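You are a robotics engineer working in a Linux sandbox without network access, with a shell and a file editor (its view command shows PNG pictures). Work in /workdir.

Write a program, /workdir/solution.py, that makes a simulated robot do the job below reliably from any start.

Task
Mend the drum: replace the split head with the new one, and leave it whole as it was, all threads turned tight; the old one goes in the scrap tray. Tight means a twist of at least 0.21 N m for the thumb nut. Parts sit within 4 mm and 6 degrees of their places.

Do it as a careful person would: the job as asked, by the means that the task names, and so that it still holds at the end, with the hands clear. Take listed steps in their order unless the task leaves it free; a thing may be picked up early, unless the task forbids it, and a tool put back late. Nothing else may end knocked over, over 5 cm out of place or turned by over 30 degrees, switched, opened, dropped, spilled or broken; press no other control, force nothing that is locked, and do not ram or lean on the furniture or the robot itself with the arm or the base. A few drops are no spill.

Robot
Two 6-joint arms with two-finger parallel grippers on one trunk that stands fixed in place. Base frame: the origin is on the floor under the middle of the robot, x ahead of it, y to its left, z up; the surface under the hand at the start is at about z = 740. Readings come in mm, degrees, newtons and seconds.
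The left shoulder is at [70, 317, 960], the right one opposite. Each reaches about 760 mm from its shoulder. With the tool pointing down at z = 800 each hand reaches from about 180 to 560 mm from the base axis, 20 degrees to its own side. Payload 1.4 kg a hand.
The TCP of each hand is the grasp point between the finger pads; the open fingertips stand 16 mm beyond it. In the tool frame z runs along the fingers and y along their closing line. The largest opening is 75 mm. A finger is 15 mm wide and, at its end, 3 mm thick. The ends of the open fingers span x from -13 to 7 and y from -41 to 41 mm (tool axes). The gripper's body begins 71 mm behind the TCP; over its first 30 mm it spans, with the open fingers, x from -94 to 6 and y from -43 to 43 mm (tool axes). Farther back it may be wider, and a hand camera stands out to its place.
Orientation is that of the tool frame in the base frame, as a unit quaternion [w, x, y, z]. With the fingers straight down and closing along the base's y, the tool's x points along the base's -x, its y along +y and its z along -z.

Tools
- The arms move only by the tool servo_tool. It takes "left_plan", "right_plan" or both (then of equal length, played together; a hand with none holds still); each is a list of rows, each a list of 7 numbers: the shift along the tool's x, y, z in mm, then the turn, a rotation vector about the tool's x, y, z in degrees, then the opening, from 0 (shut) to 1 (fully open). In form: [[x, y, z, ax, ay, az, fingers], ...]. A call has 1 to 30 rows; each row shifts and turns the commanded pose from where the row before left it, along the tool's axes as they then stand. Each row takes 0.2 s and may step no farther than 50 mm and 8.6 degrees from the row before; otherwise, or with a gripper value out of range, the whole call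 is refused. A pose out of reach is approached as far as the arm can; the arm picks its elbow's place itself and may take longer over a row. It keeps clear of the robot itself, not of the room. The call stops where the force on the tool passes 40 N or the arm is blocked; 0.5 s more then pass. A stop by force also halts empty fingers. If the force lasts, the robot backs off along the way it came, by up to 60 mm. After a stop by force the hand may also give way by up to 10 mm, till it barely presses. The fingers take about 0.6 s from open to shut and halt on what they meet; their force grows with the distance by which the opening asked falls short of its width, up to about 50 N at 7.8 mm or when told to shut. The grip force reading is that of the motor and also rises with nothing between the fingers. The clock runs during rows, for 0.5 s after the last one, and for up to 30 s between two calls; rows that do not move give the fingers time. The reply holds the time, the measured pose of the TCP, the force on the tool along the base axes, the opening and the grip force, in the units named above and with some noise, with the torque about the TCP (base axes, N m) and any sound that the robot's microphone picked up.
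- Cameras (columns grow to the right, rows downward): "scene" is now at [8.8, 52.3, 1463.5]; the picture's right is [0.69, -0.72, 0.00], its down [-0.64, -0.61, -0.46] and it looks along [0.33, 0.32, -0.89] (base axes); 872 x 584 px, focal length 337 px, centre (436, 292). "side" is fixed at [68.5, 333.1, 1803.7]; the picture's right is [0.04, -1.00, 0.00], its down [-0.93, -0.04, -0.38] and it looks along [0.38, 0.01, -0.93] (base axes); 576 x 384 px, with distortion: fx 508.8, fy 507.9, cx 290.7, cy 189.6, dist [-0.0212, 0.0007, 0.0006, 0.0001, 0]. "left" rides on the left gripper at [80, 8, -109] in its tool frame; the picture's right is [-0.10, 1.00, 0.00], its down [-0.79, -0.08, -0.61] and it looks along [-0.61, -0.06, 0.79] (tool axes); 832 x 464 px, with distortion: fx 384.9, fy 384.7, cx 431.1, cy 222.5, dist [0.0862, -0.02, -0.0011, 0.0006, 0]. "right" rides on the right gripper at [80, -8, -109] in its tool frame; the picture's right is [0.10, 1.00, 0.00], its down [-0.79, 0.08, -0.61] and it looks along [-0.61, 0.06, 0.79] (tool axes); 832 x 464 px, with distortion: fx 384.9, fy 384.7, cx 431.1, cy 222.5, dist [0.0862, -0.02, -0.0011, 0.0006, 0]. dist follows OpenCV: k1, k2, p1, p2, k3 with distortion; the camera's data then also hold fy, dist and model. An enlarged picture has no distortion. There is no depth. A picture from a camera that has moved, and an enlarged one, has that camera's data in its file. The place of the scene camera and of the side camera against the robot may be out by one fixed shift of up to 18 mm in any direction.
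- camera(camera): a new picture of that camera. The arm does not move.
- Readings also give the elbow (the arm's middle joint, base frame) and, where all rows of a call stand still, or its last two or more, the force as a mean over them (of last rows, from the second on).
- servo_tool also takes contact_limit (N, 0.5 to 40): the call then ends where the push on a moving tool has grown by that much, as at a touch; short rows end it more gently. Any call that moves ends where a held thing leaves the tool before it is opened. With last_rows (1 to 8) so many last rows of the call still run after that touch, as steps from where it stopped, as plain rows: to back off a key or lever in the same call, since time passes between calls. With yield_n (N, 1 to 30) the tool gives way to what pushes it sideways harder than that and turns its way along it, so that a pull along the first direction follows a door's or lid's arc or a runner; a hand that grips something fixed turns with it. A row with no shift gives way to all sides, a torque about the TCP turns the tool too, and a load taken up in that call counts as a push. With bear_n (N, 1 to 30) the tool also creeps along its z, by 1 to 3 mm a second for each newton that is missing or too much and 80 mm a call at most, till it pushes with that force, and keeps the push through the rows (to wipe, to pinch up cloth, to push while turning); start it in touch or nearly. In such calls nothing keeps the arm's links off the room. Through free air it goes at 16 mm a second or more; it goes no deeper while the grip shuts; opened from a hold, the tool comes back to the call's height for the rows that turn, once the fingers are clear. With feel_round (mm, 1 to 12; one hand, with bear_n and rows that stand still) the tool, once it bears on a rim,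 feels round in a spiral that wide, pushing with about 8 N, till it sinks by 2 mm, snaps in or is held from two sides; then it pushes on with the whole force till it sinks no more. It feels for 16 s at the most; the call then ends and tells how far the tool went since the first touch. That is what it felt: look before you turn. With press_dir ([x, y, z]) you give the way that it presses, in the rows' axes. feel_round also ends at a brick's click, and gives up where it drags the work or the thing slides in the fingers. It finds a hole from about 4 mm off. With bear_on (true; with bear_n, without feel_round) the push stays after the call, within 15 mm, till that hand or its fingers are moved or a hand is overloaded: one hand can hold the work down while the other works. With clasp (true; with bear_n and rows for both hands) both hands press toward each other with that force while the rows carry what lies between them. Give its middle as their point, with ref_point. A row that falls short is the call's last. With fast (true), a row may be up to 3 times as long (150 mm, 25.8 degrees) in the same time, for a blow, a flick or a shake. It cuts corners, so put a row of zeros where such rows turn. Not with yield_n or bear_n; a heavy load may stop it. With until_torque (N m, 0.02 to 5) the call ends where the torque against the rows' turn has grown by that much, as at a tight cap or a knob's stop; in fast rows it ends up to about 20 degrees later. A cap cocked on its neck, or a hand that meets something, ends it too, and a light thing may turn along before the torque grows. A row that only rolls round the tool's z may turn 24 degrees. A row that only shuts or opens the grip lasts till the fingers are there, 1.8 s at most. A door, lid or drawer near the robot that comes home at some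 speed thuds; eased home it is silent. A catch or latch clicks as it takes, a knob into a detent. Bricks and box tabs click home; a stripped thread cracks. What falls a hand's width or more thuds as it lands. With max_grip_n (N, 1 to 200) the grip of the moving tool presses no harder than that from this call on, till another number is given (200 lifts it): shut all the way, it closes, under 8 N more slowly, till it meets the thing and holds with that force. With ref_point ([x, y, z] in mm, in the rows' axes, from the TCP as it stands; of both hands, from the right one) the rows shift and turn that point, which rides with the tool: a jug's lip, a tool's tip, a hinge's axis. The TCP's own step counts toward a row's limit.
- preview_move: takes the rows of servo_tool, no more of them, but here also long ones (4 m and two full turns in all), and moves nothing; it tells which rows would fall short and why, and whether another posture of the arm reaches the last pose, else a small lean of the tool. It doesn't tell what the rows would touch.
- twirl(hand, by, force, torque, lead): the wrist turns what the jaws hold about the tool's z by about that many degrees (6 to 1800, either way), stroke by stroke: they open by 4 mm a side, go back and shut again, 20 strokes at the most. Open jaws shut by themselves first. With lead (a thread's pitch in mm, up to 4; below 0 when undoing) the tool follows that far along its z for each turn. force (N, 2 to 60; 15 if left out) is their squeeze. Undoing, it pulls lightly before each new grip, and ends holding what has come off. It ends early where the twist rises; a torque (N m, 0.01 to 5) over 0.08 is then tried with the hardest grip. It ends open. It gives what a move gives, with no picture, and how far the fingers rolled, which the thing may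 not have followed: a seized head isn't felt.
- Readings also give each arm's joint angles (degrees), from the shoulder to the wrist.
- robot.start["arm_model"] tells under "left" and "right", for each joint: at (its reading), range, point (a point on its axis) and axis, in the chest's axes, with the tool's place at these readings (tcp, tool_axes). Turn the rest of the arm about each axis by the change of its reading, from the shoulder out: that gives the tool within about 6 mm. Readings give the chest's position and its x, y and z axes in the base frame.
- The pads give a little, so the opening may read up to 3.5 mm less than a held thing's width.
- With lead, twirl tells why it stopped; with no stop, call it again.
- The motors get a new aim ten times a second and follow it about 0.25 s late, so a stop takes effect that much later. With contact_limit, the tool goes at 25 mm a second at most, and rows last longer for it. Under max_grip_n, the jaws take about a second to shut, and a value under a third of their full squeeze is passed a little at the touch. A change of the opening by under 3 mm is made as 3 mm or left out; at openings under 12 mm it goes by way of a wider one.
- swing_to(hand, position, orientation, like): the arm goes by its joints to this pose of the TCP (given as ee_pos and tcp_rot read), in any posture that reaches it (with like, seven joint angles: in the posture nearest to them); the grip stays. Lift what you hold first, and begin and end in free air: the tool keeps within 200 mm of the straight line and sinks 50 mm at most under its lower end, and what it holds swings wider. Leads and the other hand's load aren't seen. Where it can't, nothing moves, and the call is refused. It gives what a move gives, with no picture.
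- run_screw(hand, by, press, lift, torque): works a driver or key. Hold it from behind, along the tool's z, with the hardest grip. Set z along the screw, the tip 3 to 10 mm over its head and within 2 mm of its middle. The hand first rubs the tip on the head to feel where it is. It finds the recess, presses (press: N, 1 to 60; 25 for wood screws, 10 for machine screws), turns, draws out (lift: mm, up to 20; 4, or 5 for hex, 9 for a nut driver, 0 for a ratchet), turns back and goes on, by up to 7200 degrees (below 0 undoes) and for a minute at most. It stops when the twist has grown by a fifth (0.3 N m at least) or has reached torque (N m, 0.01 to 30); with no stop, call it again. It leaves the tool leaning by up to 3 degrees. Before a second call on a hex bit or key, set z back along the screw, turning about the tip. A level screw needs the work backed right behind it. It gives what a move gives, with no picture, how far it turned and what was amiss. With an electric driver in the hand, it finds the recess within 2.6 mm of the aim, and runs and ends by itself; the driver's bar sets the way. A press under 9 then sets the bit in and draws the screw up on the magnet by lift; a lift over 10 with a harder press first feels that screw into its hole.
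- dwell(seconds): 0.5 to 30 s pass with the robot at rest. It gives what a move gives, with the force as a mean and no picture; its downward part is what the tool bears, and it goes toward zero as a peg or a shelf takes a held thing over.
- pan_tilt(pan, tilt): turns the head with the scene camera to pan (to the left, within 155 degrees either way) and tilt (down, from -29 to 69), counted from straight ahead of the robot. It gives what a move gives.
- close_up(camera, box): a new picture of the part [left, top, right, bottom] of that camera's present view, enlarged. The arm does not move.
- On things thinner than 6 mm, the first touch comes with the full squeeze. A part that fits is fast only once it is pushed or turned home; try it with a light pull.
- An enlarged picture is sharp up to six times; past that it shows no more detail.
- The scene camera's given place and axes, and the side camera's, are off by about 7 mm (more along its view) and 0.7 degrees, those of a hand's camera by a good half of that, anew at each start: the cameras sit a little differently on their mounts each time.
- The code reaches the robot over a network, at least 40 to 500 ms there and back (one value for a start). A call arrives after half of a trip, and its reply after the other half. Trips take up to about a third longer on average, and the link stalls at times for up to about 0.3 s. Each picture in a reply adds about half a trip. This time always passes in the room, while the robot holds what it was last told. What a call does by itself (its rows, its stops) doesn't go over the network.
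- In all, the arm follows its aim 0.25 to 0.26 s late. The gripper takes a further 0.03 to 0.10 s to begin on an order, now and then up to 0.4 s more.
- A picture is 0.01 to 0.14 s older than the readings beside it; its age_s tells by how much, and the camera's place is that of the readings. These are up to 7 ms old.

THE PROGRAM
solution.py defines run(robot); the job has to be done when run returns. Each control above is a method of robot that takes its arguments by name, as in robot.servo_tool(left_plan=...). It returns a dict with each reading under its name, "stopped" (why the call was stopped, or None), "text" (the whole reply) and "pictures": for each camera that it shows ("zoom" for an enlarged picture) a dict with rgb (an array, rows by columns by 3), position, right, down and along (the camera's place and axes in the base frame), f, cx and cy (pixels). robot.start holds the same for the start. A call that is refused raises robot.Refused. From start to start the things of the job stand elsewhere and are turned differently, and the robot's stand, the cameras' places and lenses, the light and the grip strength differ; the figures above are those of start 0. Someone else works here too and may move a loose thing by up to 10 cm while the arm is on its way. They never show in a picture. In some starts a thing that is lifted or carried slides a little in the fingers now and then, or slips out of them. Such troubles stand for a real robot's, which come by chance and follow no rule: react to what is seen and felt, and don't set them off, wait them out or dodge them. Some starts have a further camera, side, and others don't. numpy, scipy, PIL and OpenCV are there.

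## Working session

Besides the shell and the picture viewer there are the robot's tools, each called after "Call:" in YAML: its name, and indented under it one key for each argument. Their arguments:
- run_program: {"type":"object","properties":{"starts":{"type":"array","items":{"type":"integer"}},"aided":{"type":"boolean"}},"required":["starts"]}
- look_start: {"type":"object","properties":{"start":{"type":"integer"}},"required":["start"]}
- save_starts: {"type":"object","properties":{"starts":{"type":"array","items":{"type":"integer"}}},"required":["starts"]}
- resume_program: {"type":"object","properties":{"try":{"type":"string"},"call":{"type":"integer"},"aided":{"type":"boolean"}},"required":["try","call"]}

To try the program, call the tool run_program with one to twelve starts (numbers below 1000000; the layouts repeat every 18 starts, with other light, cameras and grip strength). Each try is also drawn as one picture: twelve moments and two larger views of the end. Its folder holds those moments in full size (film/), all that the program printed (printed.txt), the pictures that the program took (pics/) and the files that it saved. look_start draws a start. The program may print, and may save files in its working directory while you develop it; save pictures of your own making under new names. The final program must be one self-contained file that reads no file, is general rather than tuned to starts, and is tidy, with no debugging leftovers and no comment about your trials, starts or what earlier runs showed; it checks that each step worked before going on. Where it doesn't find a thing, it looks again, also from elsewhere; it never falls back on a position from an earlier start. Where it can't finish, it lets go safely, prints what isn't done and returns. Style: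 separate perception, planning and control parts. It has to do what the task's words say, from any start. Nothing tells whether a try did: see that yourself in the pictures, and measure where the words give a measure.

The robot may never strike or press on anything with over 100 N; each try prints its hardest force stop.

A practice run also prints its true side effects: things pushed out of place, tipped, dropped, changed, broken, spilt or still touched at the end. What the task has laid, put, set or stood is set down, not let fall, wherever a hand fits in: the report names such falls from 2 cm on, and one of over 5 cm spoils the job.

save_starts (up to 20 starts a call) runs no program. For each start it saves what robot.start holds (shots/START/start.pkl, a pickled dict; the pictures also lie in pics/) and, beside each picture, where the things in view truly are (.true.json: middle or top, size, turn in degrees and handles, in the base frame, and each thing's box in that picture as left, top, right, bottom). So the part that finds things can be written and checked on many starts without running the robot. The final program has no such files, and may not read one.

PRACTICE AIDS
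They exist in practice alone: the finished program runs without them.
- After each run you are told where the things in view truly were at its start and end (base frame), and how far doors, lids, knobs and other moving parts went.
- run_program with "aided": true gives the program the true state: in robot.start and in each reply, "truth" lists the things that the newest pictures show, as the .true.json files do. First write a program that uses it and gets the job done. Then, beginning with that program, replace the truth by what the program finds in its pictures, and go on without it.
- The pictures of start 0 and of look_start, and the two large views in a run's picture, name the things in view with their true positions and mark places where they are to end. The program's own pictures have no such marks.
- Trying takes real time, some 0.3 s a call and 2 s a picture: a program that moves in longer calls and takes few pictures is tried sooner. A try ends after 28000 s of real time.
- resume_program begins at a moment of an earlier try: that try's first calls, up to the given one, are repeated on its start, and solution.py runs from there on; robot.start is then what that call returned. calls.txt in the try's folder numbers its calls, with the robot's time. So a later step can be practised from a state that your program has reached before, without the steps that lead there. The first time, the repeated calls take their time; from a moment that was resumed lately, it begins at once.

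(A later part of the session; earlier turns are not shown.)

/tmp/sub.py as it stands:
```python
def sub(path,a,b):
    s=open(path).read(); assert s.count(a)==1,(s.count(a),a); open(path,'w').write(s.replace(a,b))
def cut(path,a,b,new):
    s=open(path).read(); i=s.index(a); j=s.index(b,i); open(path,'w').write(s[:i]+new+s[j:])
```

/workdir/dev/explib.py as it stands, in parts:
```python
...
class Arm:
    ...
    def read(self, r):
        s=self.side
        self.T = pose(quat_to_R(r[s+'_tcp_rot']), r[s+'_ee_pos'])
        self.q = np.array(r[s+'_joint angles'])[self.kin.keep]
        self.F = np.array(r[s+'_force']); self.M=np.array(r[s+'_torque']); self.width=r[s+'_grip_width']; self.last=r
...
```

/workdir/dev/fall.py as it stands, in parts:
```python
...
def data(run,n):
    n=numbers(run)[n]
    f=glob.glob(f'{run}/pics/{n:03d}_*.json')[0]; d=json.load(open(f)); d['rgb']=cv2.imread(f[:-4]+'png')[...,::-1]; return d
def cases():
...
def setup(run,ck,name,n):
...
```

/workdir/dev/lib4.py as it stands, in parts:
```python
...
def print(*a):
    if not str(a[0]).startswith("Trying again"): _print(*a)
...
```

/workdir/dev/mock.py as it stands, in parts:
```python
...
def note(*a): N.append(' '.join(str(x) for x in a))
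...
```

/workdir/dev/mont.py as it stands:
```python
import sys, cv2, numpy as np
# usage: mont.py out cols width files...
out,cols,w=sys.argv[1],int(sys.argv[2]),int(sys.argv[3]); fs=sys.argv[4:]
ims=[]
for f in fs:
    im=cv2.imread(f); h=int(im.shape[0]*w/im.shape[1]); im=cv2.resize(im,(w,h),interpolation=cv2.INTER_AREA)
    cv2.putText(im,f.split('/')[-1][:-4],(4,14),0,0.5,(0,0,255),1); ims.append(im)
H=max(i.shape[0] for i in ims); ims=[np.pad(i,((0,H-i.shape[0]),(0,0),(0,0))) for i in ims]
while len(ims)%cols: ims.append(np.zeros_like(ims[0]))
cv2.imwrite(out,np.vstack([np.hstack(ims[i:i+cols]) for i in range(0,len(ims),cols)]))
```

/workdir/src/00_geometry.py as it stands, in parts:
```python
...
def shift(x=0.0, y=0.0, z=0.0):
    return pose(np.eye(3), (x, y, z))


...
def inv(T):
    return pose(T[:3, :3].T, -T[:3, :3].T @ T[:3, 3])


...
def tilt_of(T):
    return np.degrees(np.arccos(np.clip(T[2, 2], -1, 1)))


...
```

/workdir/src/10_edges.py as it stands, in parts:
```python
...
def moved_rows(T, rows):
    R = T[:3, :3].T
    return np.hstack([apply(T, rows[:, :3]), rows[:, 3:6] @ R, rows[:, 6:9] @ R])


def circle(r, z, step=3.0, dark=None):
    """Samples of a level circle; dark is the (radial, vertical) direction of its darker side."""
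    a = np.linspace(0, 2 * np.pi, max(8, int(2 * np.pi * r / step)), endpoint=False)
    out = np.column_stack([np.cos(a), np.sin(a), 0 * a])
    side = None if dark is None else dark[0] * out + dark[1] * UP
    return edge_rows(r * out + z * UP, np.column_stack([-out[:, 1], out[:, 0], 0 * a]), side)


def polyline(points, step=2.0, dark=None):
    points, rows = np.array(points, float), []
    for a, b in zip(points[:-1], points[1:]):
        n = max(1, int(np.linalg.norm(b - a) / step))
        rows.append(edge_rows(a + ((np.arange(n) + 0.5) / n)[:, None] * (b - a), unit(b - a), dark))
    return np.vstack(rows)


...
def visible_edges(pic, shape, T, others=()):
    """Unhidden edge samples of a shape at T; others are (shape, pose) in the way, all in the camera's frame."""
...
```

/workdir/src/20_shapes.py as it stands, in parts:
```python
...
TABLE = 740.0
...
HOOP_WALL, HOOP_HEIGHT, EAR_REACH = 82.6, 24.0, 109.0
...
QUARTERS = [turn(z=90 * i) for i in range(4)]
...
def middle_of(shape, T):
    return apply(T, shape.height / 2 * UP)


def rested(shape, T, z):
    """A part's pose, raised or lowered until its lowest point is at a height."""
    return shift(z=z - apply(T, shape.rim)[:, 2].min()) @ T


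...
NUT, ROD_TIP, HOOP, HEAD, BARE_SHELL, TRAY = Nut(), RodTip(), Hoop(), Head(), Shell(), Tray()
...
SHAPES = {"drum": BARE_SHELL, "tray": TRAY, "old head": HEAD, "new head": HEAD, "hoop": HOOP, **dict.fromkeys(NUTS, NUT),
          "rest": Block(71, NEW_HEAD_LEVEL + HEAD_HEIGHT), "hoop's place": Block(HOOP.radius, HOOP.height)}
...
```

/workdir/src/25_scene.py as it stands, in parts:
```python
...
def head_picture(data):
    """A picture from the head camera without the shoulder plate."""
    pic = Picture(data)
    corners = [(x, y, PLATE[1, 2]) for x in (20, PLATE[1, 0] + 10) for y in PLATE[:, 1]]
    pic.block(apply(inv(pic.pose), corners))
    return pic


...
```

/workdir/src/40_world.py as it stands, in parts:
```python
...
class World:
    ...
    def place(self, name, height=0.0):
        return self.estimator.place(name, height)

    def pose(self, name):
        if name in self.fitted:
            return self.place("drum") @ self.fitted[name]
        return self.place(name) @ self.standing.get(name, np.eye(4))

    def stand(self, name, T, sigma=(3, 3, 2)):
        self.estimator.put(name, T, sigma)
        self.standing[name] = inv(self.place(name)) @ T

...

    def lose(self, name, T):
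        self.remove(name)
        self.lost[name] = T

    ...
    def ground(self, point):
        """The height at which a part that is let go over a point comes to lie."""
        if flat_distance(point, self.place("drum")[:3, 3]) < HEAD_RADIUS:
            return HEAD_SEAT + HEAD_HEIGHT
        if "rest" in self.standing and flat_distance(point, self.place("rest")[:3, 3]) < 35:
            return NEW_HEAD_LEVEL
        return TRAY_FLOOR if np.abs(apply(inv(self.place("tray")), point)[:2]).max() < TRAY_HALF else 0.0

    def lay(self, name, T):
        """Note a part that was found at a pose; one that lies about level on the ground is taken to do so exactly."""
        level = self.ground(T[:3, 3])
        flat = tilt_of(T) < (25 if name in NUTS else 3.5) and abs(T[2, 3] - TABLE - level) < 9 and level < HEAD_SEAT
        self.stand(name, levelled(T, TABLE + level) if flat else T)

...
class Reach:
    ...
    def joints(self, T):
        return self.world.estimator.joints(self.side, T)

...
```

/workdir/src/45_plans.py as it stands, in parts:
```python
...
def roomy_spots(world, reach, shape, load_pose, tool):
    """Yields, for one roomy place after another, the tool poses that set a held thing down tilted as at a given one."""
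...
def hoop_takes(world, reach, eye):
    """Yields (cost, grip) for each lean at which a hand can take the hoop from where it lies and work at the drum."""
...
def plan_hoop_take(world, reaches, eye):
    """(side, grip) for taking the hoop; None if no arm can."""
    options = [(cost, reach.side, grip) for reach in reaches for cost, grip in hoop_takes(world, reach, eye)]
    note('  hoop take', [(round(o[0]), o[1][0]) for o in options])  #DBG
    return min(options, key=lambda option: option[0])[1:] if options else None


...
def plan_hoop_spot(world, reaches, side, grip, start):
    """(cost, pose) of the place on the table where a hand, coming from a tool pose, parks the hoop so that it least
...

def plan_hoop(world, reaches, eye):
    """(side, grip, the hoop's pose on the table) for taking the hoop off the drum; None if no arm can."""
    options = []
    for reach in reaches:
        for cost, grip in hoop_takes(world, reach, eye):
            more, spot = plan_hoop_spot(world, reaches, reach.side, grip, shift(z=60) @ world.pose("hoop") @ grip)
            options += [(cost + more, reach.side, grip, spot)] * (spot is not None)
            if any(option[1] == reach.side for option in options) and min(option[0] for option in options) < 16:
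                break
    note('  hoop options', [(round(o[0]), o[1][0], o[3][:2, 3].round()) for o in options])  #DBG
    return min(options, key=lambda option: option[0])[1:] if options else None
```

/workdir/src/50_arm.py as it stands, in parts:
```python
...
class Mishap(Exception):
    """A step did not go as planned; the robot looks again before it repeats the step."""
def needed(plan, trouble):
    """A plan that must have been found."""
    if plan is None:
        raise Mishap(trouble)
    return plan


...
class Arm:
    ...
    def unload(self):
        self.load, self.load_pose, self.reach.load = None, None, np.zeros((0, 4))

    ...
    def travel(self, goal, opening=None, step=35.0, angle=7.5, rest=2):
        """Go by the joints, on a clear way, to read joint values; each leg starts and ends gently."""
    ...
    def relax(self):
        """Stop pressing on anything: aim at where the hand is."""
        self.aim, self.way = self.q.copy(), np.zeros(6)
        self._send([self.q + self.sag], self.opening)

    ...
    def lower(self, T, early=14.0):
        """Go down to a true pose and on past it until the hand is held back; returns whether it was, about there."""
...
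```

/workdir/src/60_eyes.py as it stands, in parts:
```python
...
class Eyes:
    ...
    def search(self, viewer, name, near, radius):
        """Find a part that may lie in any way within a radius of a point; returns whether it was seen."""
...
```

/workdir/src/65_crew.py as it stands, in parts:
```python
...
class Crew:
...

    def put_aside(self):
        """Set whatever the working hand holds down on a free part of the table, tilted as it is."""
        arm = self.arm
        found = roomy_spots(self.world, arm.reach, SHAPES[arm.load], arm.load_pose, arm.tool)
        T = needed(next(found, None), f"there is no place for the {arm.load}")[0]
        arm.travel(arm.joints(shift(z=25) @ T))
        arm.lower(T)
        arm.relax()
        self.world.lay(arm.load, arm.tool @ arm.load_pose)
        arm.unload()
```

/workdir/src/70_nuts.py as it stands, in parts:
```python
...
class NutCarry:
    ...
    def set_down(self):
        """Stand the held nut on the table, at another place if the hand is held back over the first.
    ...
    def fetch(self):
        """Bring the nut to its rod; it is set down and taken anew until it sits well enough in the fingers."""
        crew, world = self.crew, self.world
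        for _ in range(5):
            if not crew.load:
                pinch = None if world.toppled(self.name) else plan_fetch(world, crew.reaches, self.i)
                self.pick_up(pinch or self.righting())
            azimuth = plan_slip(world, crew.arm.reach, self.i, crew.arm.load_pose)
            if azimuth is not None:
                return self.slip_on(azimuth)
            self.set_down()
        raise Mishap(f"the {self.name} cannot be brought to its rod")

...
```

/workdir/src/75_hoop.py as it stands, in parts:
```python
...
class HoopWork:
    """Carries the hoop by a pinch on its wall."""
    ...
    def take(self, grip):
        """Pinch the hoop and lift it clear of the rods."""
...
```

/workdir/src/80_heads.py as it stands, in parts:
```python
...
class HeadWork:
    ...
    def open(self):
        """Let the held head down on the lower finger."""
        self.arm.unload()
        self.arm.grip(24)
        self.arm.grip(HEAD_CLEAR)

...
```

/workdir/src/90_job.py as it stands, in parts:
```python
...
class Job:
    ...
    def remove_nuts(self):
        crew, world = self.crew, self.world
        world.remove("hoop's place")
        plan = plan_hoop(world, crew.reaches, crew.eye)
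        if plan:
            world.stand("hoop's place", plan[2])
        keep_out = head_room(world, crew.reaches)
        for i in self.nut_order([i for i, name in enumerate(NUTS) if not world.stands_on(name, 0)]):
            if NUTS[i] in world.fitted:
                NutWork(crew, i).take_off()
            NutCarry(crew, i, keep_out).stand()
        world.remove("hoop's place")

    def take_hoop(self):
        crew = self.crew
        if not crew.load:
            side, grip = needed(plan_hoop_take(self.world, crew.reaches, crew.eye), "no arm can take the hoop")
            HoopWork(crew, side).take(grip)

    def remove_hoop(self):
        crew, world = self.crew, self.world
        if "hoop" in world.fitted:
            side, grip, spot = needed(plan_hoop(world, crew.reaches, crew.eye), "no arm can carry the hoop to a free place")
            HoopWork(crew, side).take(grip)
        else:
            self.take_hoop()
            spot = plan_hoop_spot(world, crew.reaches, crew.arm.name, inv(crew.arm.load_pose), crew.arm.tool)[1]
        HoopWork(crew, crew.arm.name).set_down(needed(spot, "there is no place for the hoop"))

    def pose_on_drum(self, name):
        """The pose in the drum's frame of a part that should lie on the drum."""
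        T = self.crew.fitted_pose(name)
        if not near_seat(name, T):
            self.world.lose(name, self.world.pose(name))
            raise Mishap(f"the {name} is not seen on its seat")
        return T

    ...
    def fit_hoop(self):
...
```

```bash
cd /workdir && cat src/50_arm.py
```

```text
# ======================================================================================
# Control: the arms and the head
# ======================================================================================

class Unfinished(Exception):
    """The job cannot go on; the text says why."""


class Mishap(Exception):
    """A step did not go as planned; the robot looks again before it repeats the step."""


def needed(plan, trouble):
    """A plan that must have been found."""
    if plan is None:
        raise Mishap(trouble)
    return plan


class SceneCamera:
    """The camera on the robot's head."""

    name = "scene"
    NOISE = np.array([0.3, 0.3, 0.6, 0.1, 0.1, 0.08])

    def __init__(self, robot):
        self.robot, self.lens = robot, Picture(robot.start["pictures"]["scene"])
        self.first = self.angles = np.array(robot.start["head pan, tilt"], float)
        self.given = self.lens.pose

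    def turn_to(self, pan, tilt):
        self.robot.pan_tilt(pan=float(pan), tilt=float(tilt))
        self.angles = np.array([pan, tilt])
        self.given = turn(z=pan - self.first[0]) @ self.lens.pose @ turn(x=self.first[1] - tilt)

    def face(self, point):
        tilt = min(np.degrees(np.arctan2(self.given[2, 3] - point[2], np.hypot(*point[:2]) - 50)), 68)
        if np.hypot(*((self.angles - (heading(point), tilt)) * (np.cos(np.radians(tilt)), 1))) > 10:
            self.turn_to(heading(point), tilt)

    def picture(self, box=None):
        if box is None:
            pic = head_picture(self.robot.camera(camera=self.name)["pictures"][self.name])
        else:
            pic = head_picture(self.robot.close_up(camera=self.name, box=box)["pictures"]["zoom"])
        self.given = pic.pose
        return pic


class Arm:
    """Moves a hand to true poses: it undoes the estimated errors and leads each joint by its friction."""

    FRICTION = np.array([0.25, 0.8, 0.7, 0.45, 0.35, 0.4])
    FULL_WIDTH = 75.0
    NOISE = np.array([0.12, 0.12, 0.12, 0.05, 0.05, 0.05])

    def __init__(self, robot, name, world):
        self.robot, self.name, self.estimator = robot, name, world.estimator
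        self.kin = Kinematics(robot.start, name)
        self.estimator.add_arm(name, self.kin)
        self.reach = Reach(world, name, self.kin)
        self.q = None
        self._read(robot.start)
        self.command, self.aim, self.way = self.q.copy(), self.q.copy(), np.zeros(6)
        self.friction, self.sag = self.FRICTION.copy(), np.zeros(6)
        self.opening = self.width
        self.lens = Picture(robot.start["pictures"][name])
        self.given_mounts = [inv(self.kin.forward(self.q)) @ self.lens.pose]
        self.mount = self.given_mounts[0]
        self.load = self.load_pose = None               # name of the held part, and its pose in the tool's frame

    def _read(self, reply):
        prefix = self.name + "_"
        R = Rotation.from_quat(np.roll(reply[prefix + "tcp_rot"], -1)).as_matrix()
        q = self.kin.inverse(pose(R, reply[prefix + "ee_pos"]))
        if self.q is not None:
            self.estimator.arm_moved(self.name, q - self.q)
        self.q, self.width, self.angles = q, reply[prefix + "grip_width"], reply[prefix + "joint angles"]
        self.torque = np.array(reply[prefix + "torque"])
        self.reply, self.force = reply, np.array(reply[prefix + "force"])  #DBG

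    @property
    def tool(self):
        return self.estimator.tool(self.name, self.q)

    @property
    def camera(self):
        return self.tool @ self.mount

    def joints(self, T):
        return self.estimator.joints(self.name, T)

    def miss(self, T):
        """Where the hand is, seen from a pose that it was sent to."""
        return (inv(T) @ self.tool)[:3, 3]

    def hold(self, name, T):
        self.load, self.load_pose, self.reach.load = name, T, rim_balls(SHAPES[name], T)

    @property
    def gripping(self):
        """Whether something keeps the fingers wider open than they were told."""
        return self.width > self.opening + 1

    def unload(self):
        self.load, self.load_pose, self.reach.load = None, None, np.zeros((0, 4))

    def picture(self, box=None, masked=True):
        """A picture from the hand's camera; the joint values are brought up to that moment."""
        if box is None:
            pic = Picture(self.robot.camera(camera=self.name)["pictures"][self.name])
        else:
            pic = Picture(self.robot.close_up(camera=self.name, box=box)["pictures"]["zoom"])
        first = self.given_mounts[0]
        self.given_mounts.append(inv(self.kin.forward(self.q)) @ pic.pose)
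        given = first @ twist(np.median([untwist(inv(first) @ T) for T in self.given_mounts[-40:]], axis=0))
        self.q = self.kin.inverse(pic.pose @ inv(given))
        if masked:
            for hull in Fingers(self.width).hulls():
                pic.block(apply(inv(self.mount), hull))
        return pic

    def _send(self, commands, opening, **options):
        """Play commanded joint values as rows; returns whether a torque that was asked for ended them."""
        most = 3.0 if options.get("fast") else 1.0
        rows, ends, at = [], [], self.kin.forward(self.command)
        for goal in self.kin.forward(np.clip(commands, self.kin.lo + 0.5, self.kin.hi - 0.5)):
            step = untwist(inv(at) @ goal)
            count = int(max(np.linalg.norm(step[:3]) / 49, np.linalg.norm(step[3:]) / 8.55) / most) + 1
            for k in range(count, 0, -1):
                step = np.round(untwist(inv(at) @ goal) / k, 8)
                at = at @ twist(step)
                rows.append([*step.tolist(), float(np.clip(opening / self.FULL_WIDTH, 0, 1))])
                ends.append(at)
        for i in range(0, len(rows), 30):
            try:
                reply = self.robot.servo_tool(**{self.name + "_plan": rows[i:i + 30]}, **options)
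            except self.robot.Refused as refusal:
                raise Mishap(f"a move was refused: {refusal}") from refusal
            self._read(reply)
            self.command, self.opening = self.kin.inverse(ends[i:i + 30][-1]), opening
            if reply["stopped"] or "out of reach" in reply["text"]:
                self.command, self.aim, self.way = self.q.copy(), self.q.copy(), np.zeros(6)
                if "torque grew" in (reply["stopped"] or ""):
                    return True
                raise Mishap(reply["stopped"] or f"a pose is beyond the {self.name} arm's reach")
        return False

    def _anchor(self):
        """Command the present pose outright, since the small errors of rows add up in the commanded pose."""
        command = self.q + self.sag
        T = self.kin.forward(command)
        try:
            reply = self.robot.swing_to(hand=self.name, position=T[:3, 3].tolist(), like=self.angles,
                                        orientation=np.roll(Rotation.from_matrix(T[:3, :3]).as_quat(), 1).tolist())
        except self.robot.Refused:
            note('   anchor refused')  #DBG
            return
        before = self.q  #DBG
        self._read(reply)
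        if np.abs(self.q - before).max() > 0.5: note('   anchor moved', self.q - before)  #DBG
        self.command, self.aim, self.way = self.q.copy() if reply["stopped"] else command, self.q.copy(), np.zeros(6)

    def play(self, path, opening=None, free=False, **options):
        """Follow read joint values, each joint led by its friction in the way that it is going; a new opening is
        set first. A move through free air also tells how large that friction is."""
        if self.kin.margin(np.array(path)).min() < min(self.kin.margin(self.aim) - 1, -8):
            raise Mishap(f"a pose is beyond the {self.name} arm's reach")
        opening = self.opening if opening is None else opening
        commands = [self.command] * (2 if opening < self.opening else int(opening > self.opening))
        trailing, run = self.q.copy() if free else self.aim.copy(), np.zeros(6)
        for q in path:
            way = np.where(np.abs(q - trailing) > 0.03, np.sign(q - trailing), self.way)
            run = np.where(way == self.way, run, 0) + 0.7 * np.abs(q - trailing)
            trailing += 0.7 * (q - trailing)
            self.way, self.aim = way, q
            commands.append(q + self.sag + way * self.friction)
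        twisted = self._send(commands, opening, **options)
        if free:
            short = np.clip(self.aim - self.q, -0.6, 0.6) * (run > 0.8)
            self.sag = np.clip(self.sag + 0.1 * short, -0.5, 0.5)
            self.friction = np.clip(self.friction + 0.15 * short * self.way, 0.4 * self.FRICTION, 2 * self.FRICTION)
        return twisted

    def line(self, T, step=25.0, angle=6.0):
        """Read joint values along the straight way to a true pose."""
        start = self.estimator.tool(self.name, self.aim)
        move = untwist(inv(start) @ T)
        count = int(max(np.linalg.norm(move[:3]) / step, np.linalg.norm(move[3:]) / angle)) + 1
        return list(self.joints(np.array([between(start, T, (k + 1) / count) for k in range(count)])))

    def glide(self, T, step=25.0, **options):
        """Go straight to a true pose, by steps of so many mm."""
        path = self.line(T, step)
        self.play(path + path[-1:], **options)

    def settle(self, T, step, lead=(0, 0, 0), **options):
        """Glide to a true pose, and again with a longer lead where the hand falls short; returns the lead to use next."""
        for _ in range(5):
            self.glide(T @ shift(*lead), step, **options)
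            miss, options = self.miss(T), {}
            note('   settle miss', miss, 'lead', np.array(lead))  #DBG
            lead = np.clip(lead - 0.3 * miss, -7, 7)
            if np.linalg.norm(miss) < 4.5 and miss[2] < 3:
                break
        if np.linalg.norm(miss) > 7 or miss[2] > 4.5:
            raise Mishap("the fingers did not get round what they should grip")
        return lead

    def wind(self, T, drop, radius, turns):
        """Go down from a true pose on a narrow helix, so that a hole finds its pin."""
        shares = np.linspace(0, 1, 8 * turns + 1)[1:]
        poses = [shift(*(radius * min(3 * s, 1) * direction(360 * turns * s) - drop * s * UP)) @ T for s in shares]
        self.play(list(self.joints(np.array(poses + [shift(z=-drop) @ T] * 2))))

    def travel(self, goal, opening=None, step=35.0, angle=7.5, rest=2):
        """Go by the joints, on a clear way, to read joint values; each leg starts and ends gently."""
        self._anchor()
        opening = self.opening if opening is None else opening
        stops = self.reach.route(self.aim, goal, max(self.width, opening)) if self.kin.margin(goal) > 0 else None
        path = [self.aim]
        for stop in needed(stops, f"the {self.name} arm finds no clear way"):
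            poses = self.kin.forward(np.linspace(path[-1], stop, 9))
            moves = np.array([untwist(inv(a) @ b) for a, b in zip(poses[:-1], poses[1:])])
            count = int(8 * max(np.linalg.norm(moves[:, :3], axis=1).max() / step,
                                np.linalg.norm(moves[:, 3:], axis=1).max() / angle)) + 2
            path += list(path[-1] + np.outer(gentle_shares(count), stop - path[-1]))
        self.play(path[1:] + [goal] * rest, opening, free=True)
        note('   travel', self.name[0], 'miss', self.aim - self.q, 'fr', self.friction, 'sag', self.sag)  #DBG

    def relax(self):
        """Stop pressing on anything: aim at where the hand is."""
        self.aim, self.way = self.q.copy(), np.zeros(6)
        self._send([self.q + self.sag], self.opening)

    def back_off(self):
        """Raise what is held a little; or open the empty fingers and draw them back, by another way where one is barred."""
        if self.load:
            goals = [shift(z=np.clip(TABLE + 170 - self.tool[2, 3], 10, 40)) @ self.tool]
        else:
            self.grip(min(self.width + 16, self.FULL_WIDTH))
            goals = [self.tool @ shift(z=-30), shift(z=30) @ self.tool] * bool(self.tool[2, 3] < TABLE + 200)
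        for T in goals:
            if self.kin.margin(self.joints(T)) > 0:
                with contextlib.suppress(Mishap):
                    self.glide(T, step=6)
                    return

    def hoist(self, rise, step, drift=(0, 0, 0), **options):
        """Raise the hand, and again where the arm sags under its load."""
        goal = shift(*drift) @ shift(z=rise) @ self.tool
        top = goal[2, 3]
        for _ in range(3):
            self.glide(goal, step, **options)
            note('   hoist short', top - self.tool[2, 3])  #DBG
            if top - self.tool[2, 3] < 7:
                return
            goal, options = shift(z=top - self.tool[2, 3]) @ goal, {}
        raise Mishap(f"the {self.load} does not come up")

    def lower(self, T, early=14.0):
        """Go down to a true pose and on past it until the hand is held back; returns whether it was, about there."""
        for beyond in (6, 10, 14, 18):
            self.glide(shift(z=-beyond) @ T, step=3)
            note('   lower', beyond, 'miss', self.tool[:3, 3] - T[:3, 3], 'F', self.force)  #DBG
            if self.tool[2, 3] - T[2, 3] + beyond > 5:
                return self.tool[2, 3] - T[2, 3] < early
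        return False

    def grip(self, opening):
        """Set the fingers' opening in mm with the arm at rest."""
        self._send([self.command], opening)
```

```bash
cd /workdir && cat /tmp/f.sh; cat /tmp/sub.py; for d in runs/036_*; do echo $d $(grep -h "FAILED\|^ok" $d/printed.txt | cut -c1-90); done; cat dev/lib4.py | head -120
```

```text
f() { grep -v "route\|travel\|core\|look drum\|look tray\|stroke\|twist\|look old\|look new\|nut s 0.4\|anchor\|  tip" runs/${R:-034}_start$1/notes.txt | sed -n "/$2/,\$p" | sed 's/0000000*[0-9]//; s/  */ /g' | cut -c1-${4:-150} | awk '/^NUT/{s=1} /^PICK|^MISHAP/{s=0} !(s&&/settle miss/)' | head -$3; }
def sub(path,a,b):
    s=open(path).read(); assert s.count(a)==1,(s.count(a),a); open(path,'w').write(s.replace(a,b))
def cut(path,a,b,new):
    s=open(path).read(); i=s.index(a); j=s.index(b,i); open(path,'w').write(s[:i]+new+s[j:])
runs/036_start132 FAILED 0 2 the hoop is not found any more
runs/036_start133 FAILED 0 4 the new head lies where no finger gets under it
runs/036_start134 FAILED 0 4 no arm can carry the new head from the rest to the drum
runs/036_start135 FAILED 0 2 the fingers did not get round what they should grip
runs/036_start136 FAILED 0 2 there is no place for the hoop
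runs/036_start137 FAILED 0 2 there is no place for the hoop
runs/036_start138 FAILED 0 2 there is no place for the hoop
runs/036_start139 FAILED 0 4 the new head lies where no finger gets under it
runs/036_start140 FAILED 0 2 there is no place for the hoop
runs/036_start141 FAILED 0 4 the new head lies where no finger gets under it
runs/036_start142 ok 0
runs/036_start143 FAILED 0 4 the new head lies where no finger gets under it


# ---- development only
import pickle as _pickle, time as _time, traceback as _tb, copyreg as _copyreg
np.set_printoptions(precision=2, suppress=True, linewidth=220)
LOG=[]; _notes=open('notes.txt','w'); SPENT={}
def note(*a): _print(*a,file=_notes,flush=True)
_print=print
def print(*a):
    if not str(a[0]).startswith("Trying again"): _print(*a)
def trace(): note('MISHAP #',Logged.count,' < '.join(f'{f.name}' for f in _tb.extract_tb(__import__('sys').exc_info()[2])[:0:-1]),'|',__import__('sys').exc_info()[1])
class Logged:
    count=0; truth=None; time=0
    def __init__(self, robot):
        self._r=robot; self.start=robot.start; self.Refused=robot.Refused; self.t0=_time.time(); Logged.truth=robot.start.get('truth')
        LOG.append(('start',{}, self._strip(robot.start)))
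    def _strip(self,r):
        o={k:v for k,v in r.items() if k!='pictures'}
        o['pictures']={c:{a:b for a,b in p.items() if a!='rgb'} for c,p in r.get('pictures',{}).items()}
        return o
    def __getattr__(self,name):
        f=getattr(self._r,name)
        def g(**kw):
            t=_time.time(); r=f(**kw); Logged.count+=1; s=SPENT.setdefault(name,[0,0]); s[0]+=1; s[1]+=_time.time()-t
            LOG.append((name,kw,self._strip(r))); Logged.time=r.get('t',Logged.time)
            Logged.truth=r.get('truth',Logged.truth)
            extra=[l for l in r['text'].split('\n') if not l.startswith(('left_','right_','t:','chest','head pan','left joints','right joints'))]
            if name not in ('camera','close_up') and (extra or r.get('stopped')): note('   #',Logged.count,name,str(extra or r.get('stopped'))[:150])
            return r
        return g
def draw(pic,shape,T,others=(),img=None,col=None):
    if img is None: img=np.ascontiguousarray(pic.rgb[...,::-1]).copy()
    rows,px,n,s=visible_edges(pic,shape,T,others)
    cols=[(0,0,255),(0,255,0),(255,0,0),(255,0,255),(255,255,0),(0,160,255)]
    for r,p in zip(rows,px):
        cv2.circle(img,tuple(np.rint(p*16).astype(int)),12,col or (0,0,255),-1,cv2.LINE_AA,4)
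    return img
def overlay(tag,pic,shape,T,others=()): cv2.imwrite(f'o{Logged.count:04d}{tag}.jpg',draw(pic,shape,T,others),[1,70])
TRUE={'drum':'small drum shell','hoop':'drum hoop','tray':'scrap tray','old head':'split head',**dict.fromkeys(NUTS,'thumb nut')}
def truth_of(name,near=None):
    t=Logged.truth
    if t is None: return ''
    ts=[x for x in (t['things'] if isinstance(t,dict) else t) if x['name']==TRUE.get(name,name) and 'centre' in x]
    if not ts: return ''
    x=min(ts,key=lambda n:flat_distance(n['centre'],near)) if near is not None else ts[0]
    return 'true %s %d %d'%([int(v) for v in x['centre']],x['yaw'],x['tilt'])
def tr(work): return truth_of(work.name,work.arm.tool[:3,3])+' '+truth_of('drum')
def seen(eyes,viewer,name,pic,shape,fit,others,mm,level,noise):
    W=eyes.world; P=W.place(name); guess=inv(W.estimator.camera(viewer))@W.place(name,level); d=untwist(inv(guess)@fit.T)
    core=name=='drum' and mm in (0,2,3)
    note('  core' if core else ' look '+name,viewer.name[0],mm,'#',Logged.count,'sup %.2f n %d sur %.0f'%(fit.support,fit.count,fit.surprise),'d',d[[0,1,2,5]].round(1),*(() if core else ('est',P[:2,3].round(1),'%.1f'%heading(P[:,0]),truth_of(name,P[:3,3]))))
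    if not core and (mm>1 or fit.support<0.36 or viewer.name=='scene' or name!='drum' or Logged.count%4==0): overlay('' if mm<1 else '_%d'%mm,pic,shape,fit.T,others)
def held(eyes,arm,pic,centred,fit,pivot):
    T=arm.mount@fit.T@shift(*-pivot)@arm.load_pose; c=apply(arm.tool@T,[0,0,SHAPES[arm.load].height/2])
    note(' held',arm.load,'#',Logged.count,'sup %.2f n %d'%(fit.support,fit.count),'moved',untwist(shift(*-pivot)@T@inv(arm.load_pose)@shift(*pivot)).round(1),'tilt %.1f'%tilt_of(arm.tool@T),'w',arm.width,'est',c.round(1),truth_of(arm.load,c))
    overlay('h',pic,centred,fit.T)
def fallen(name,pic,fit,T,camera,others):
    c=middle_of(SHAPES[name],T)
    note(' fallen',name,'#',Logged.count,'sup %.2f n %d sur %.0f'%(fit.support,fit.count,fit.surprise),'est',c.round(1),'tilt %.0f toward %.0f'%(tilt_of(T),heading(T[:,2])),truth_of(name,c))
    overlay('x',pic,SHAPES[name],inv(camera)@T,others)
def sighted(eyes,arm,pic,guess,fit,others):
    W=eyes.world; T=inv(W.place('drum'))@W.estimator.camera(eyes.scene)@fit.T; c=(W.place('drum')@T)[:3,3]-W.place('drum')[:3,3]
    note(' sight',arm.load,'#',Logged.count,'sup %.2f n %d'%(fit.support,fit.count),'moved',untwist(inv(guess)@fit.T).round(1),'rel',c.round(1),'yaw %.1f tilt %.1f'%(heading(T[:,0]),tilt_of(T)),truth_of(arm.load),truth_of('drum'))
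    overlay('s',pic,SHAPES[arm.load],fit.T,others)
def checkpoint(job,name=None):
    name=name or str(10-len(job.steps))
    class P(_pickle.Pickler):
        def persistent_id(self,o):
            if isinstance(o,Logged): return 'robot'
            if isinstance(o,type) and globals().get(o.__name__) is o and o.__module__==Crew.__module__: return 'C:'+o.__name__
        def reducer_override(self,o):
            if isinstance(o,Picture): return (_copyreg._reconstructor,(type(o),object,None),{k:v for k,v in o.__dict__.items() if k not in ('rgb','tone','blocked')})
            if type(o).__module__==Crew.__module__ and not isinstance(o,type): return (_copyreg._reconstructor,(type(o),object,None),{k:({a:b for a,b in v.items() if a!='pictures'} if k=='reply' else v) for k,v in o.__dict__.items()})
            return NotImplemented
    with open(f'ck_{name}.pkl','wb') as f: P(f).dump((Logged.count,job.crew,job.tightened,len(job.steps)))
    note('CHECKPOINT',name,Logged.count,job.steps[0][0],'t',Logged.time,'real %.0f'%(_time.time()-job.crew.robot.t0))
def restore(robot,path):
    class U(_pickle.Unpickler):
        def persistent_load(self,i): return robot if i=='robot' else globals()[i[2:]]
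    Logged.count,crew,tight,left=U(open(path,'rb')).load()
    global Crew
    C=Crew; Crew=lambda r: crew
    try: job=Job(robot)
    finally: Crew=C
    job.tightened=tight if isinstance(tight,list) else [0]*4; left+=isinstance(tight,set); job.steps=job.steps[len(job.steps)-left:]
    return job
def run(robot):
    robot=Logged(robot)
    try: main(robot)
    except BaseException:
        note(_tb.format_exc()); raise
    finally: _pickle.dump(LOG,open('log.pkl','wb')); note('END t',Logged.time,'real %.0f cpu %.0f'%(_time.time()-robot.t0,_time.process_time()),{k:(a,round(b)) for k,(a,b) in SPENT.items()})
def main(robot): Job(robot).do()
```

```bash
cd /workdir && . /tmp/f.sh; export R=036; for s in 136 137 138 140; do echo == $s; f $s "CHECKPOINT 2" 400 130 | grep "DROP\|fallen\|hoop take\|hoop opt\|MISHAP\|held" | uniq | awk '!/no place/ || !c++' | tail -9; done
```

```text
== 136
 held hoop # 476 sup 0.63 n 158 moved [-0.6 -0.2 -0.6 1.3 -0.3 -0.4] tilt 2.3 w 3.2 est [417.1 -5. 879.7] true [408, -5, 880] -143
DROP hoop [ 6.82 -3.06 -7.32]
MISHAP # 480 check_load < take < take_hoop < remove_hoop | dropped on purpose
 fallen hoop # 500 sup 0.64 n 572 sur 0 est [416.8 -4.2 834.9] tilt 4 toward 39 true [408, -4, 835] -143 4
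 fallen hoop # 501 sup 0.63 n 572 sur 0 est [416.9 -4.2 834.7] tilt 4 toward 39 true [408, -4, 835] -143 4
 hoop take [(0, 'l'), (-2, 'l'), (3, 'l'), (1, 'r'), (2, 'r'), (7, 'r')]
 fallen hoop # 504 sup 0.63 n 231 sur 0 est [416. -4.4 834.3] tilt 3 toward 39 true [408, -4, 835] -143 4
 held hoop # 507 sup 0.57 n 159 moved [-1.4 -0.1 -0.2 0.4 0.3 -0.5] tilt 4.4 w 3.2 est [413.2 1.6 871.7] true [403, 1, 872] -142 4
MISHAP # 507 needed < remove_hoop | there is no place for the hoop
== 137
 held hoop # 463 sup 0.50 n 177 moved [-1.5 -0.1 -0.2 -0.2 -0.3 -0.5] tilt 7.6 w 3.4 est [429.1 8.5 876.1] true [430, 12, 876] -13
DROP hoop [-6.14 7.78 -9.05]
MISHAP # 467 check_load < take < take_hoop < remove_hoop | dropped on purpose
 fallen hoop # 487 sup 0.50 n 575 sur 0 est [417.1 16.1 837.7] tilt 9 toward 166 true [429, 16, 834] -140 3
 fallen hoop # 488 sup 0.39 n 581 sur 0 est [411. 15.4 846.4] tilt 7 toward 173 true [429, 16, 834] -140 3
 hoop take [(-1, 'l'), (2, 'l'), (7, 'l'), (1, 'r'), (0, 'r'), (3, 'r')]
 fallen hoop # 492 sup 0.43 n 337 sur 9 est [422.3 12.7 832.2] tilt 4 toward 157 true [429, 16, 834] -140 3
 held hoop # 495 sup 0.46 n 201 moved [-1.2 -0. -0.3 -0.4 -0.7 -0.7] tilt 4.3 w 2.2 est [424.3 15.9 872.8] true [427, 18, 873] -13
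MISHAP # 495 needed < remove_hoop | there is no place for the hoop
== 138
 fallen hoop # 510 sup 0.50 n 651 sur 5 est [379. -7. 810.2] tilt 26 toward 170 true [369, -16, 809] -135 36
 fallen hoop # 511 sup 0.50 n 513 sur 2 est [389. -8.2 790.6] tilt 24 toward 150 true [369, -16, 809] -135 36
 fallen hoop # 514 sup 0.42 n 456 sur 0 est [384.7 -10.2 801. ] tilt 36 toward -119 true [369, -16, 809] -135 36
 fallen hoop # 515 sup 0.39 n 461 sur 0 est [384.5 -10.5 801. ] tilt 37 toward -119 true [369, -16, 809] -135 36
 hoop take [(3, 'l'), (2, 'l'), (7, 'l'), (-3, 'r'), (2, 'r'), (8, 'r')]
 fallen hoop # 518 sup 0.21 n 226 sur 8 est [395. -9.4 798.3] tilt 38 toward -139 true [369, -16, 809] -135 36
 fallen hoop # 519 sup 0.29 n 367 sur 7 est [386.1 -9.3 795.5] tilt 37 toward -141 true [369, -16, 809] -135 36
 held hoop # 524 sup 0.34 n 172 moved [-3.1 0.1 -3.8 -0.4 22.1 2.2] tilt 35.5 w 3.1 est [377. -11.8 934.6] true [369, -19, 935] -1
MISHAP # 524 needed < remove_hoop | there is no place for the hoop
== 140
 held hoop # 477 sup 0.69 n 158 moved [-4.5 -0.1 -1. -0.6 -0.4 -2. ] tilt 3.8 w 3.4 est [414.5 20.7 872. ] true [413, 24, 872] -14
DROP hoop [-8.71 -6.03 0.31]
MISHAP # 481 check_load < take < take_hoop < remove_hoop | dropped on purpose
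 fallen hoop # 506 sup 0.47 n 638 sur 0 est [360. 8.8 808.8] tilt 35 toward -176 true [359, 14, 809] -136 32
 fallen hoop # 507 sup 0.39 n 644 sur 0 est [360.5 8.7 808.5] tilt 35 toward -176 true [359, 14, 809] -136 32
 hoop take [(-3, 'l'), (2, 'l'), (7, 'l'), (-3, 'r'), (3, 'r'), (8, 'r')]
 fallen hoop # 511 sup 0.59 n 233 sur 2 est [359.4 8.7 807.8] tilt 32 toward 172 true [359, 14, 809] -136 32
 held hoop # 516 sup 0.63 n 159 moved [-4.5 -0.1 -0.8 0.1 0.9 -1.7] tilt 31.3 w 2.7 est [350.3 3.2 927.6] true [348, 7, 926] -130 
MISHAP # 516 needed < remove_hoop | there is no place for the hoop
```

```bash
cd /workdir && cp -r src old/src_036 && python3 - <<'E'
exec(open('/tmp/sub.py').read())
cut('src/90_job.py','    def take_hoop(self):','    def pose_on_drum','''    def remove_hoop(self):
        """A hoop that is held, or has fallen, so that it cannot be parked well goes back on the drum to be taken anew."""
        crew, world = self.crew, self.world
        if crew.load:
            side, grip = crew.arm.name, inv(crew.arm.load_pose)
            cost, spot = plan_hoop_spot(world, crew.reaches, side, grip, crew.arm.tool)
        else:
            cost, side, grip, spot = plan_hoop(world, crew.reaches, crew.eye)
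        if spot is None or (cost > 200 and "hoop" not in world.fitted):
            self.fit_hoop()
            raise Mishap("there is no place for the hoop")
        if not crew.load:
            HoopWork(crew, side).take(grip)
        HoopWork(crew, side).set_down(spot)

''')
sub('src/90_job.py','''            self.take_hoop()
            quarter''','''            if not crew.load:
                side, grip = needed(plan_hoop_take(world, crew.reaches, crew.eye), "no arm can take the hoop")
                HoopWork(crew, side).take(grip)
            quarter''')
sub('src/90_job.py','''        plan = plan_hoop(world, crew.reaches, crew.eye)
        if plan:
            world.stand("hoop's place", plan[2])
''','''        spot = plan_hoop(world, crew.reaches, crew.eye)[3]
        if spot is not None:
            world.stand("hoop's place", spot)
''')
s=open('src/45_plans.py').read()
i=s.index('def plan_hoop(world')
s=s[:i]+'''def plan_hoop(world, reaches, eye):
    """(cost, side, grip, the hoop's pose on the table) for parking the hoop; all but the cost are None if no arm can."""
    options, hoop = [(np.inf, None, None, None)], world.pose("hoop")
    for reach in reaches:
        for cost, grip in hoop_takes(world, reach, eye):
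            with world.without("hoop"):
                more, spot = plan_hoop_spot(world, reaches, reach.side, grip, shift(z=60) @ hoop @ grip)
            options += [(cost + more, reach.side, grip, spot)] * (spot is not None)
            if any(option[1] == reach.side for option in options) and min(option[0] for option in options) < 16:
                break
    note('  hoop options', [(round(o[0]), o[1][0], o[3][:2, 3].round()) for o in options[1:]])  #DBG
    return min(options, key=lambda option: option[0])
'''
open('src/45_plans.py','w').write(s)
sub('src/40_world.py','''    def lose(self, name, T):''','''    @contextlib.contextmanager
    def without(self, name):
        """For planning what comes after a part has been taken up from where it stands."""
        standing = dict(self.standing)
        self.standing.pop(name, None)
        try:
            yield
        finally:
            self.standing = standing

    def lose(self, name, T):''')
E
grep -n "plan_hoop(\|take_hoop" src/*.py dev/mock.py dev/x_*.py dev/mc_*.py; sed -n 1,400p src/70_nuts.py | grep -n "put_aside\|def \|^class"
```

```text
src/45_plans.py:400:def plan_hoop(world, reaches, eye):
src/90_job.py:36:        spot = plan_hoop(world, crew.reaches, crew.eye)[3]
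src/90_job.py:53:            cost, side, grip, spot = plan_hoop(world, crew.reaches, crew.eye)
10:class NutWork:
21:    def __init__(self, crew, i):
30:    def undone(self):
34:    def grip_pose(self, azimuth, rise=0.0):
37:    def arc(self, azimuth, step, offset=np.zeros(3), rise=0.0, drift=np.zeros(3)):
43:    def approach(self, first, last):
51:    def let_go(self):
62:    def swing(self, azimuth):
70:    def regrip(self, azimuth):
76:    def homing(self, degrees):
86:    def stroke(self, azimuth, step=None, press=0.0, opening=KNOB_FIRM, **options):
104:    def drum_yaw(self):
112:    def loosen(self):
121:    def run_up(self, undone):
129:    def take_off(self):
143:    def lift_off(self):
163:    def run_down(self):
176:    def inch(self, degrees):
184:    def draw_up(self, goal, steps=1):
199:    def snug(self):
205:    def prove(self):
220:    def tighten(self):
232:class NutCarry:
237:    def __init__(self, crew, i, keep_out=()):
241:    def pick_up(self, pinch):
262:    def set_down(self):
275:    def lay_down(self):
285:    def let_go(self):
294:    def righting(self):
302:    def stand(self):
312:    def fetch(self):
325:    def slip_on(self, azimuth):
335:            def miss():
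```

```bash
cd /workdir && python3 - <<'E'
exec(open('/tmp/sub.py').read())
s=open('src/65_crew.py').read()
i=s.index('    def put_aside')
s=s[:i]+'''    def put_aside(self):
        """Set whatever the working hand holds down, tilted as it is: on a free part of the table, or else right below."""
        arm, world, shape = self.arm, self.world, SHAPES[self.load]
        held = arm.tool @ arm.load_pose
        below = rested(shape, held, TABLE + world.ground(held[:3, 3])) @ inv(arm.load_pose)
        T = next(roomy_spots(world, arm.reach, shape, arm.load_pose, arm.tool), [below])[0]
        arm.travel(arm.joints(shift(z=25) @ T))
        with contextlib.suppress(Mishap):
            arm.lower(T)
        arm.relax()
        world.lay(arm.load, arm.tool @ arm.load_pose)
        arm.unload()
'''
open('src/65_crew.py','w').write(s)
E
cat dev/ck.py; ls /tmp/fall_1.jpg; python3 dev/mont.py view/a.png 3 520 /tmp/fall_1.jpg /tmp/fall_20.jpg /tmp/fall_21.jpg /tmp/fall_28.jpg /tmp/fall_13.jpg /tmp/fall_41.jpg; sort -n /tmp/a.txt /tmp/b.txt | sed 's/  */ /g; s/_start/_/' | grep '\*\*\*\|NO'
```

```text
# offline access to a checkpoint: crew=load(path)
exec(open('/workdir/dev/off.py').read())
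import pickle as _pickle
def load(path):
    class U(_pickle.Unpickler):
        def persistent_load(self,i): return None if i=='robot' else globals()[i[2:]]
    return U(open(path,'rb')).load()[1]
/tmp/fall_1.jpg
1 034_105 438 hoop ok sup 0.47 n 439 err [ 9 1 -21] tilt 22/12 11s ***
9 035_131 406 hoop ok sup 0.55 n 454 err [-7 2 6] tilt 5/0 10s ***
13 036_132 593 hoop NO sup 0.29 n 316 err [-43 -5 80] tilt 30/31 9s ***
20 036_135 468 hoop NO sup 0.49 n 533 err [ 9 -2 -16] tilt 21/34 11s ***
21 036_135 618 hoop NO sup 0.41 n 498 err [ 11 -4 -18] tilt 25/34 10s ***
24 036_137 487 hoop ok sup 0.51 n 457 err [-7 0 3] tilt 9/3 10s ***
28 036_139 505 hoop ok sup 0.47 n 499 err [ 6 3 -18] tilt 19/22 11s ***
41 036_143 604 new ok sup 0.61 n 353 err [-6 1 5] tilt 17/17 5s ***
```

View /workdir/view/a.png

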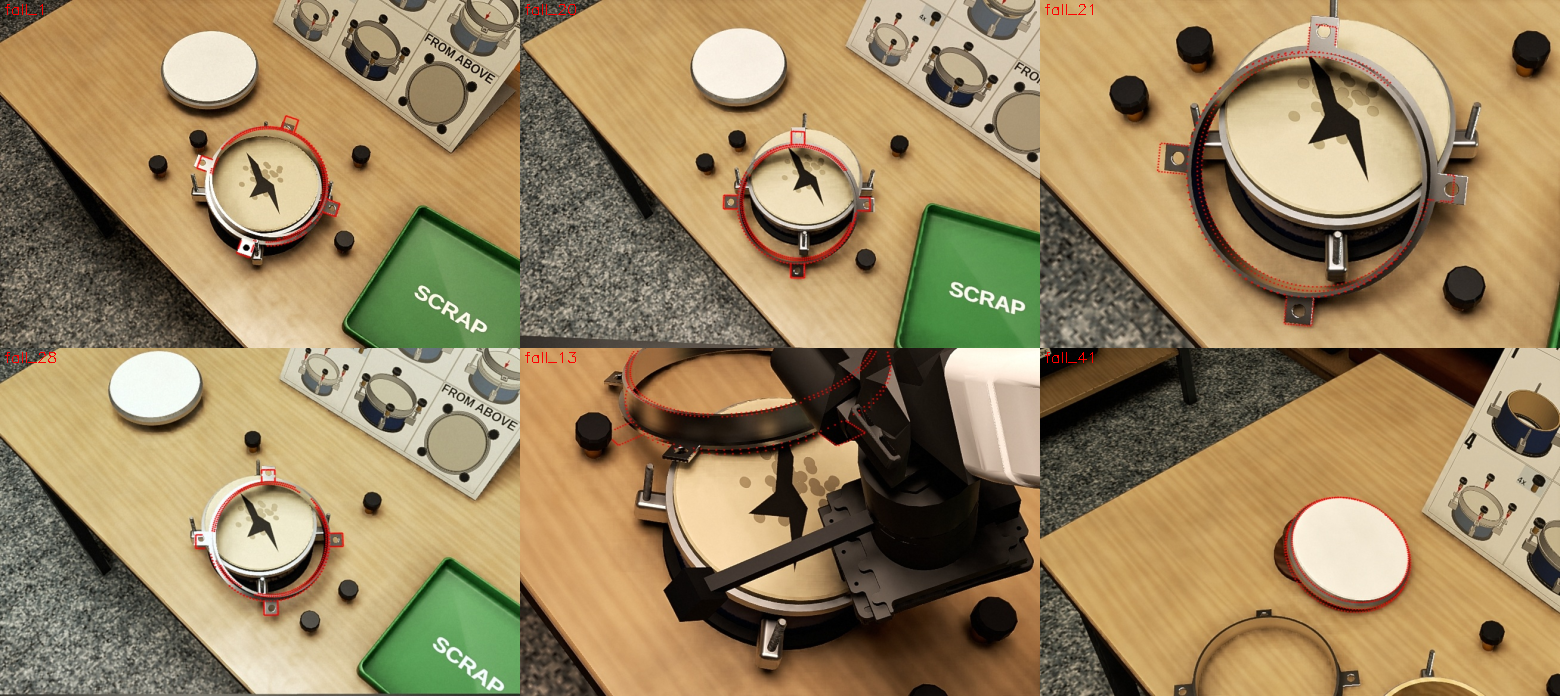

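```bash
cd /workdir && cat dev/off.py; cat > /tmp/t1.py <<'E'
import sys
exec(open('/workdir/dev/fall.py').read().split("if __name__")[0])
C=list(cases())
class Shiny(Hoop):
    def __init__(self,outer=True):
        ear = np.vstack([polyline([(89, -10, 3), (109, -10, 3), (109, 10, 3), (89, 10, 3)],1.5), moved_rows(shift(99),circle(4.5,3,1.5))])
        self.rows = np.vstack([circle(81.1, HOOP_HEIGHT,4), circle(81.1,0,4), circle(84.1, HOOP_HEIGHT,5),
                               circle(89, 3, 5), circle(89, 0, 5), *(moved_rows(T, ear) for T in QUARTERS)])
SH=Shiny()
for k in map(int,sys.argv[1:]):
    run,ck,name,n,true,yaw,tilt=C[k]
    crew,W,pic,off=setup(run,ck,name,n); out=[]
    def fallen(name,pic,fit,T,camera,others): out.append((fit,T,pic,camera,others))
    def view(viewer,centre=None,radius=0):
        p=head_picture(data(run,n)); crew.scene.given=p.pose; return p
    crew.eyes.view=view; SHAPES['hoop']=SH
    near=W.place('drum',90)[:3,3] if ck=='2' else true+[15,15,0]
    ok=crew.eyes.search(crew.scene,name,near,130); fit,T,pic,camera,others=out[-1]
    e=middle_of(SHAPES[name],T)-off-true
    print(k,'ok' if ok else 'NO','sup %.2f n %d'%(fit.support,fit.count),'err',e.round().astype(int),'tilt %.0f/%d'%(tilt_of(T),tilt),flush=True)
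    img=np.ascontiguousarray(pic.rgb[...,::-1]).copy()
    for p in visible_edges(pic,SHAPES[name],inv(camera)@T,others)[1]: cv2.circle(img,tuple(np.rint(p*16).astype(int)),12,(0,0,255),-1,cv2.LINE_AA,4)
    cv2.imwrite(f'/tmp/fall_{k}.jpg',img); SHAPES['hoop']=HOOP
E
(python3 /tmp/t1.py 1 9 20 & python3 /tmp/t1.py 21 24 28; wait) 2>&1 | tail
```

```text
import pickle,sys,glob,time,os
def note(*a): pass
exec(''.join(open(f).read() for f in sorted(glob.glob('/workdir/src/*.py'))))
np.set_printoptions(precision=1, suppress=True, linewidth=220)
START=pickle.load(open('/workdir/shots/0/start.pkl','rb'))
def maps():
    if os.path.exists('/workdir/dev/maps.pkl'): return pickle.load(open('/workdir/dev/maps.pkl','rb'))
    out={}
    for f in sorted(glob.glob('/workdir/runs/01[34]_start*/scene.pkl')):
        data,t=pickle.load(open(f,'rb'))[0]; t=t['things'] if isinstance(t,dict) else t
        pic=head_picture(data); D=find_drum(pic,pic.pose); col=Colours(pic,pic.pose,D); H=find_new_head(pic,pic.pose,col,D); Tr=find_tray(pic,pic.pose,col)
        if H is None: H=upright(686,167,771); continue
        rt=[(D,118,105),(H,100,47)]; w,l=map_table(pic,pic.pose,col,rt); b=table_outline(w)
        for d2,_ in pickle.load(open(f,'rb'))[1:]:
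            p2=head_picture(d2); w|=b&map_table(p2,p2.pose,Colours(p2,p2.pose,D),rt)[0]
        c=[x for x in t if x['name']=='drum hoop'][0]['centre']
        out[int(f.split('start')[1].split('/')[0])%18]=(D,H,Tr,w,l,np.r_[np.array(c[:2])-D[:2,3],0])
    pickle.dump(out,open('/workdir/dev/maps.pkl','wb')); return out
1 ok sup 0.72 n 470 err [0 0 0] tilt 12/12
21 ok sup 0.50 n 640 err [1 0 0] tilt 34/34
24 ok sup 0.60 n 536 err [-1  1  0] tilt 4/3
9 ok sup 0.68 n 521 err [0 1 1] tilt 0/0
28 ok sup 0.48 n 639 err [  2   2 -11] tilt 25/22
20 ok sup 0.63 n 655 err [-2  0  0] tilt 34/34
```

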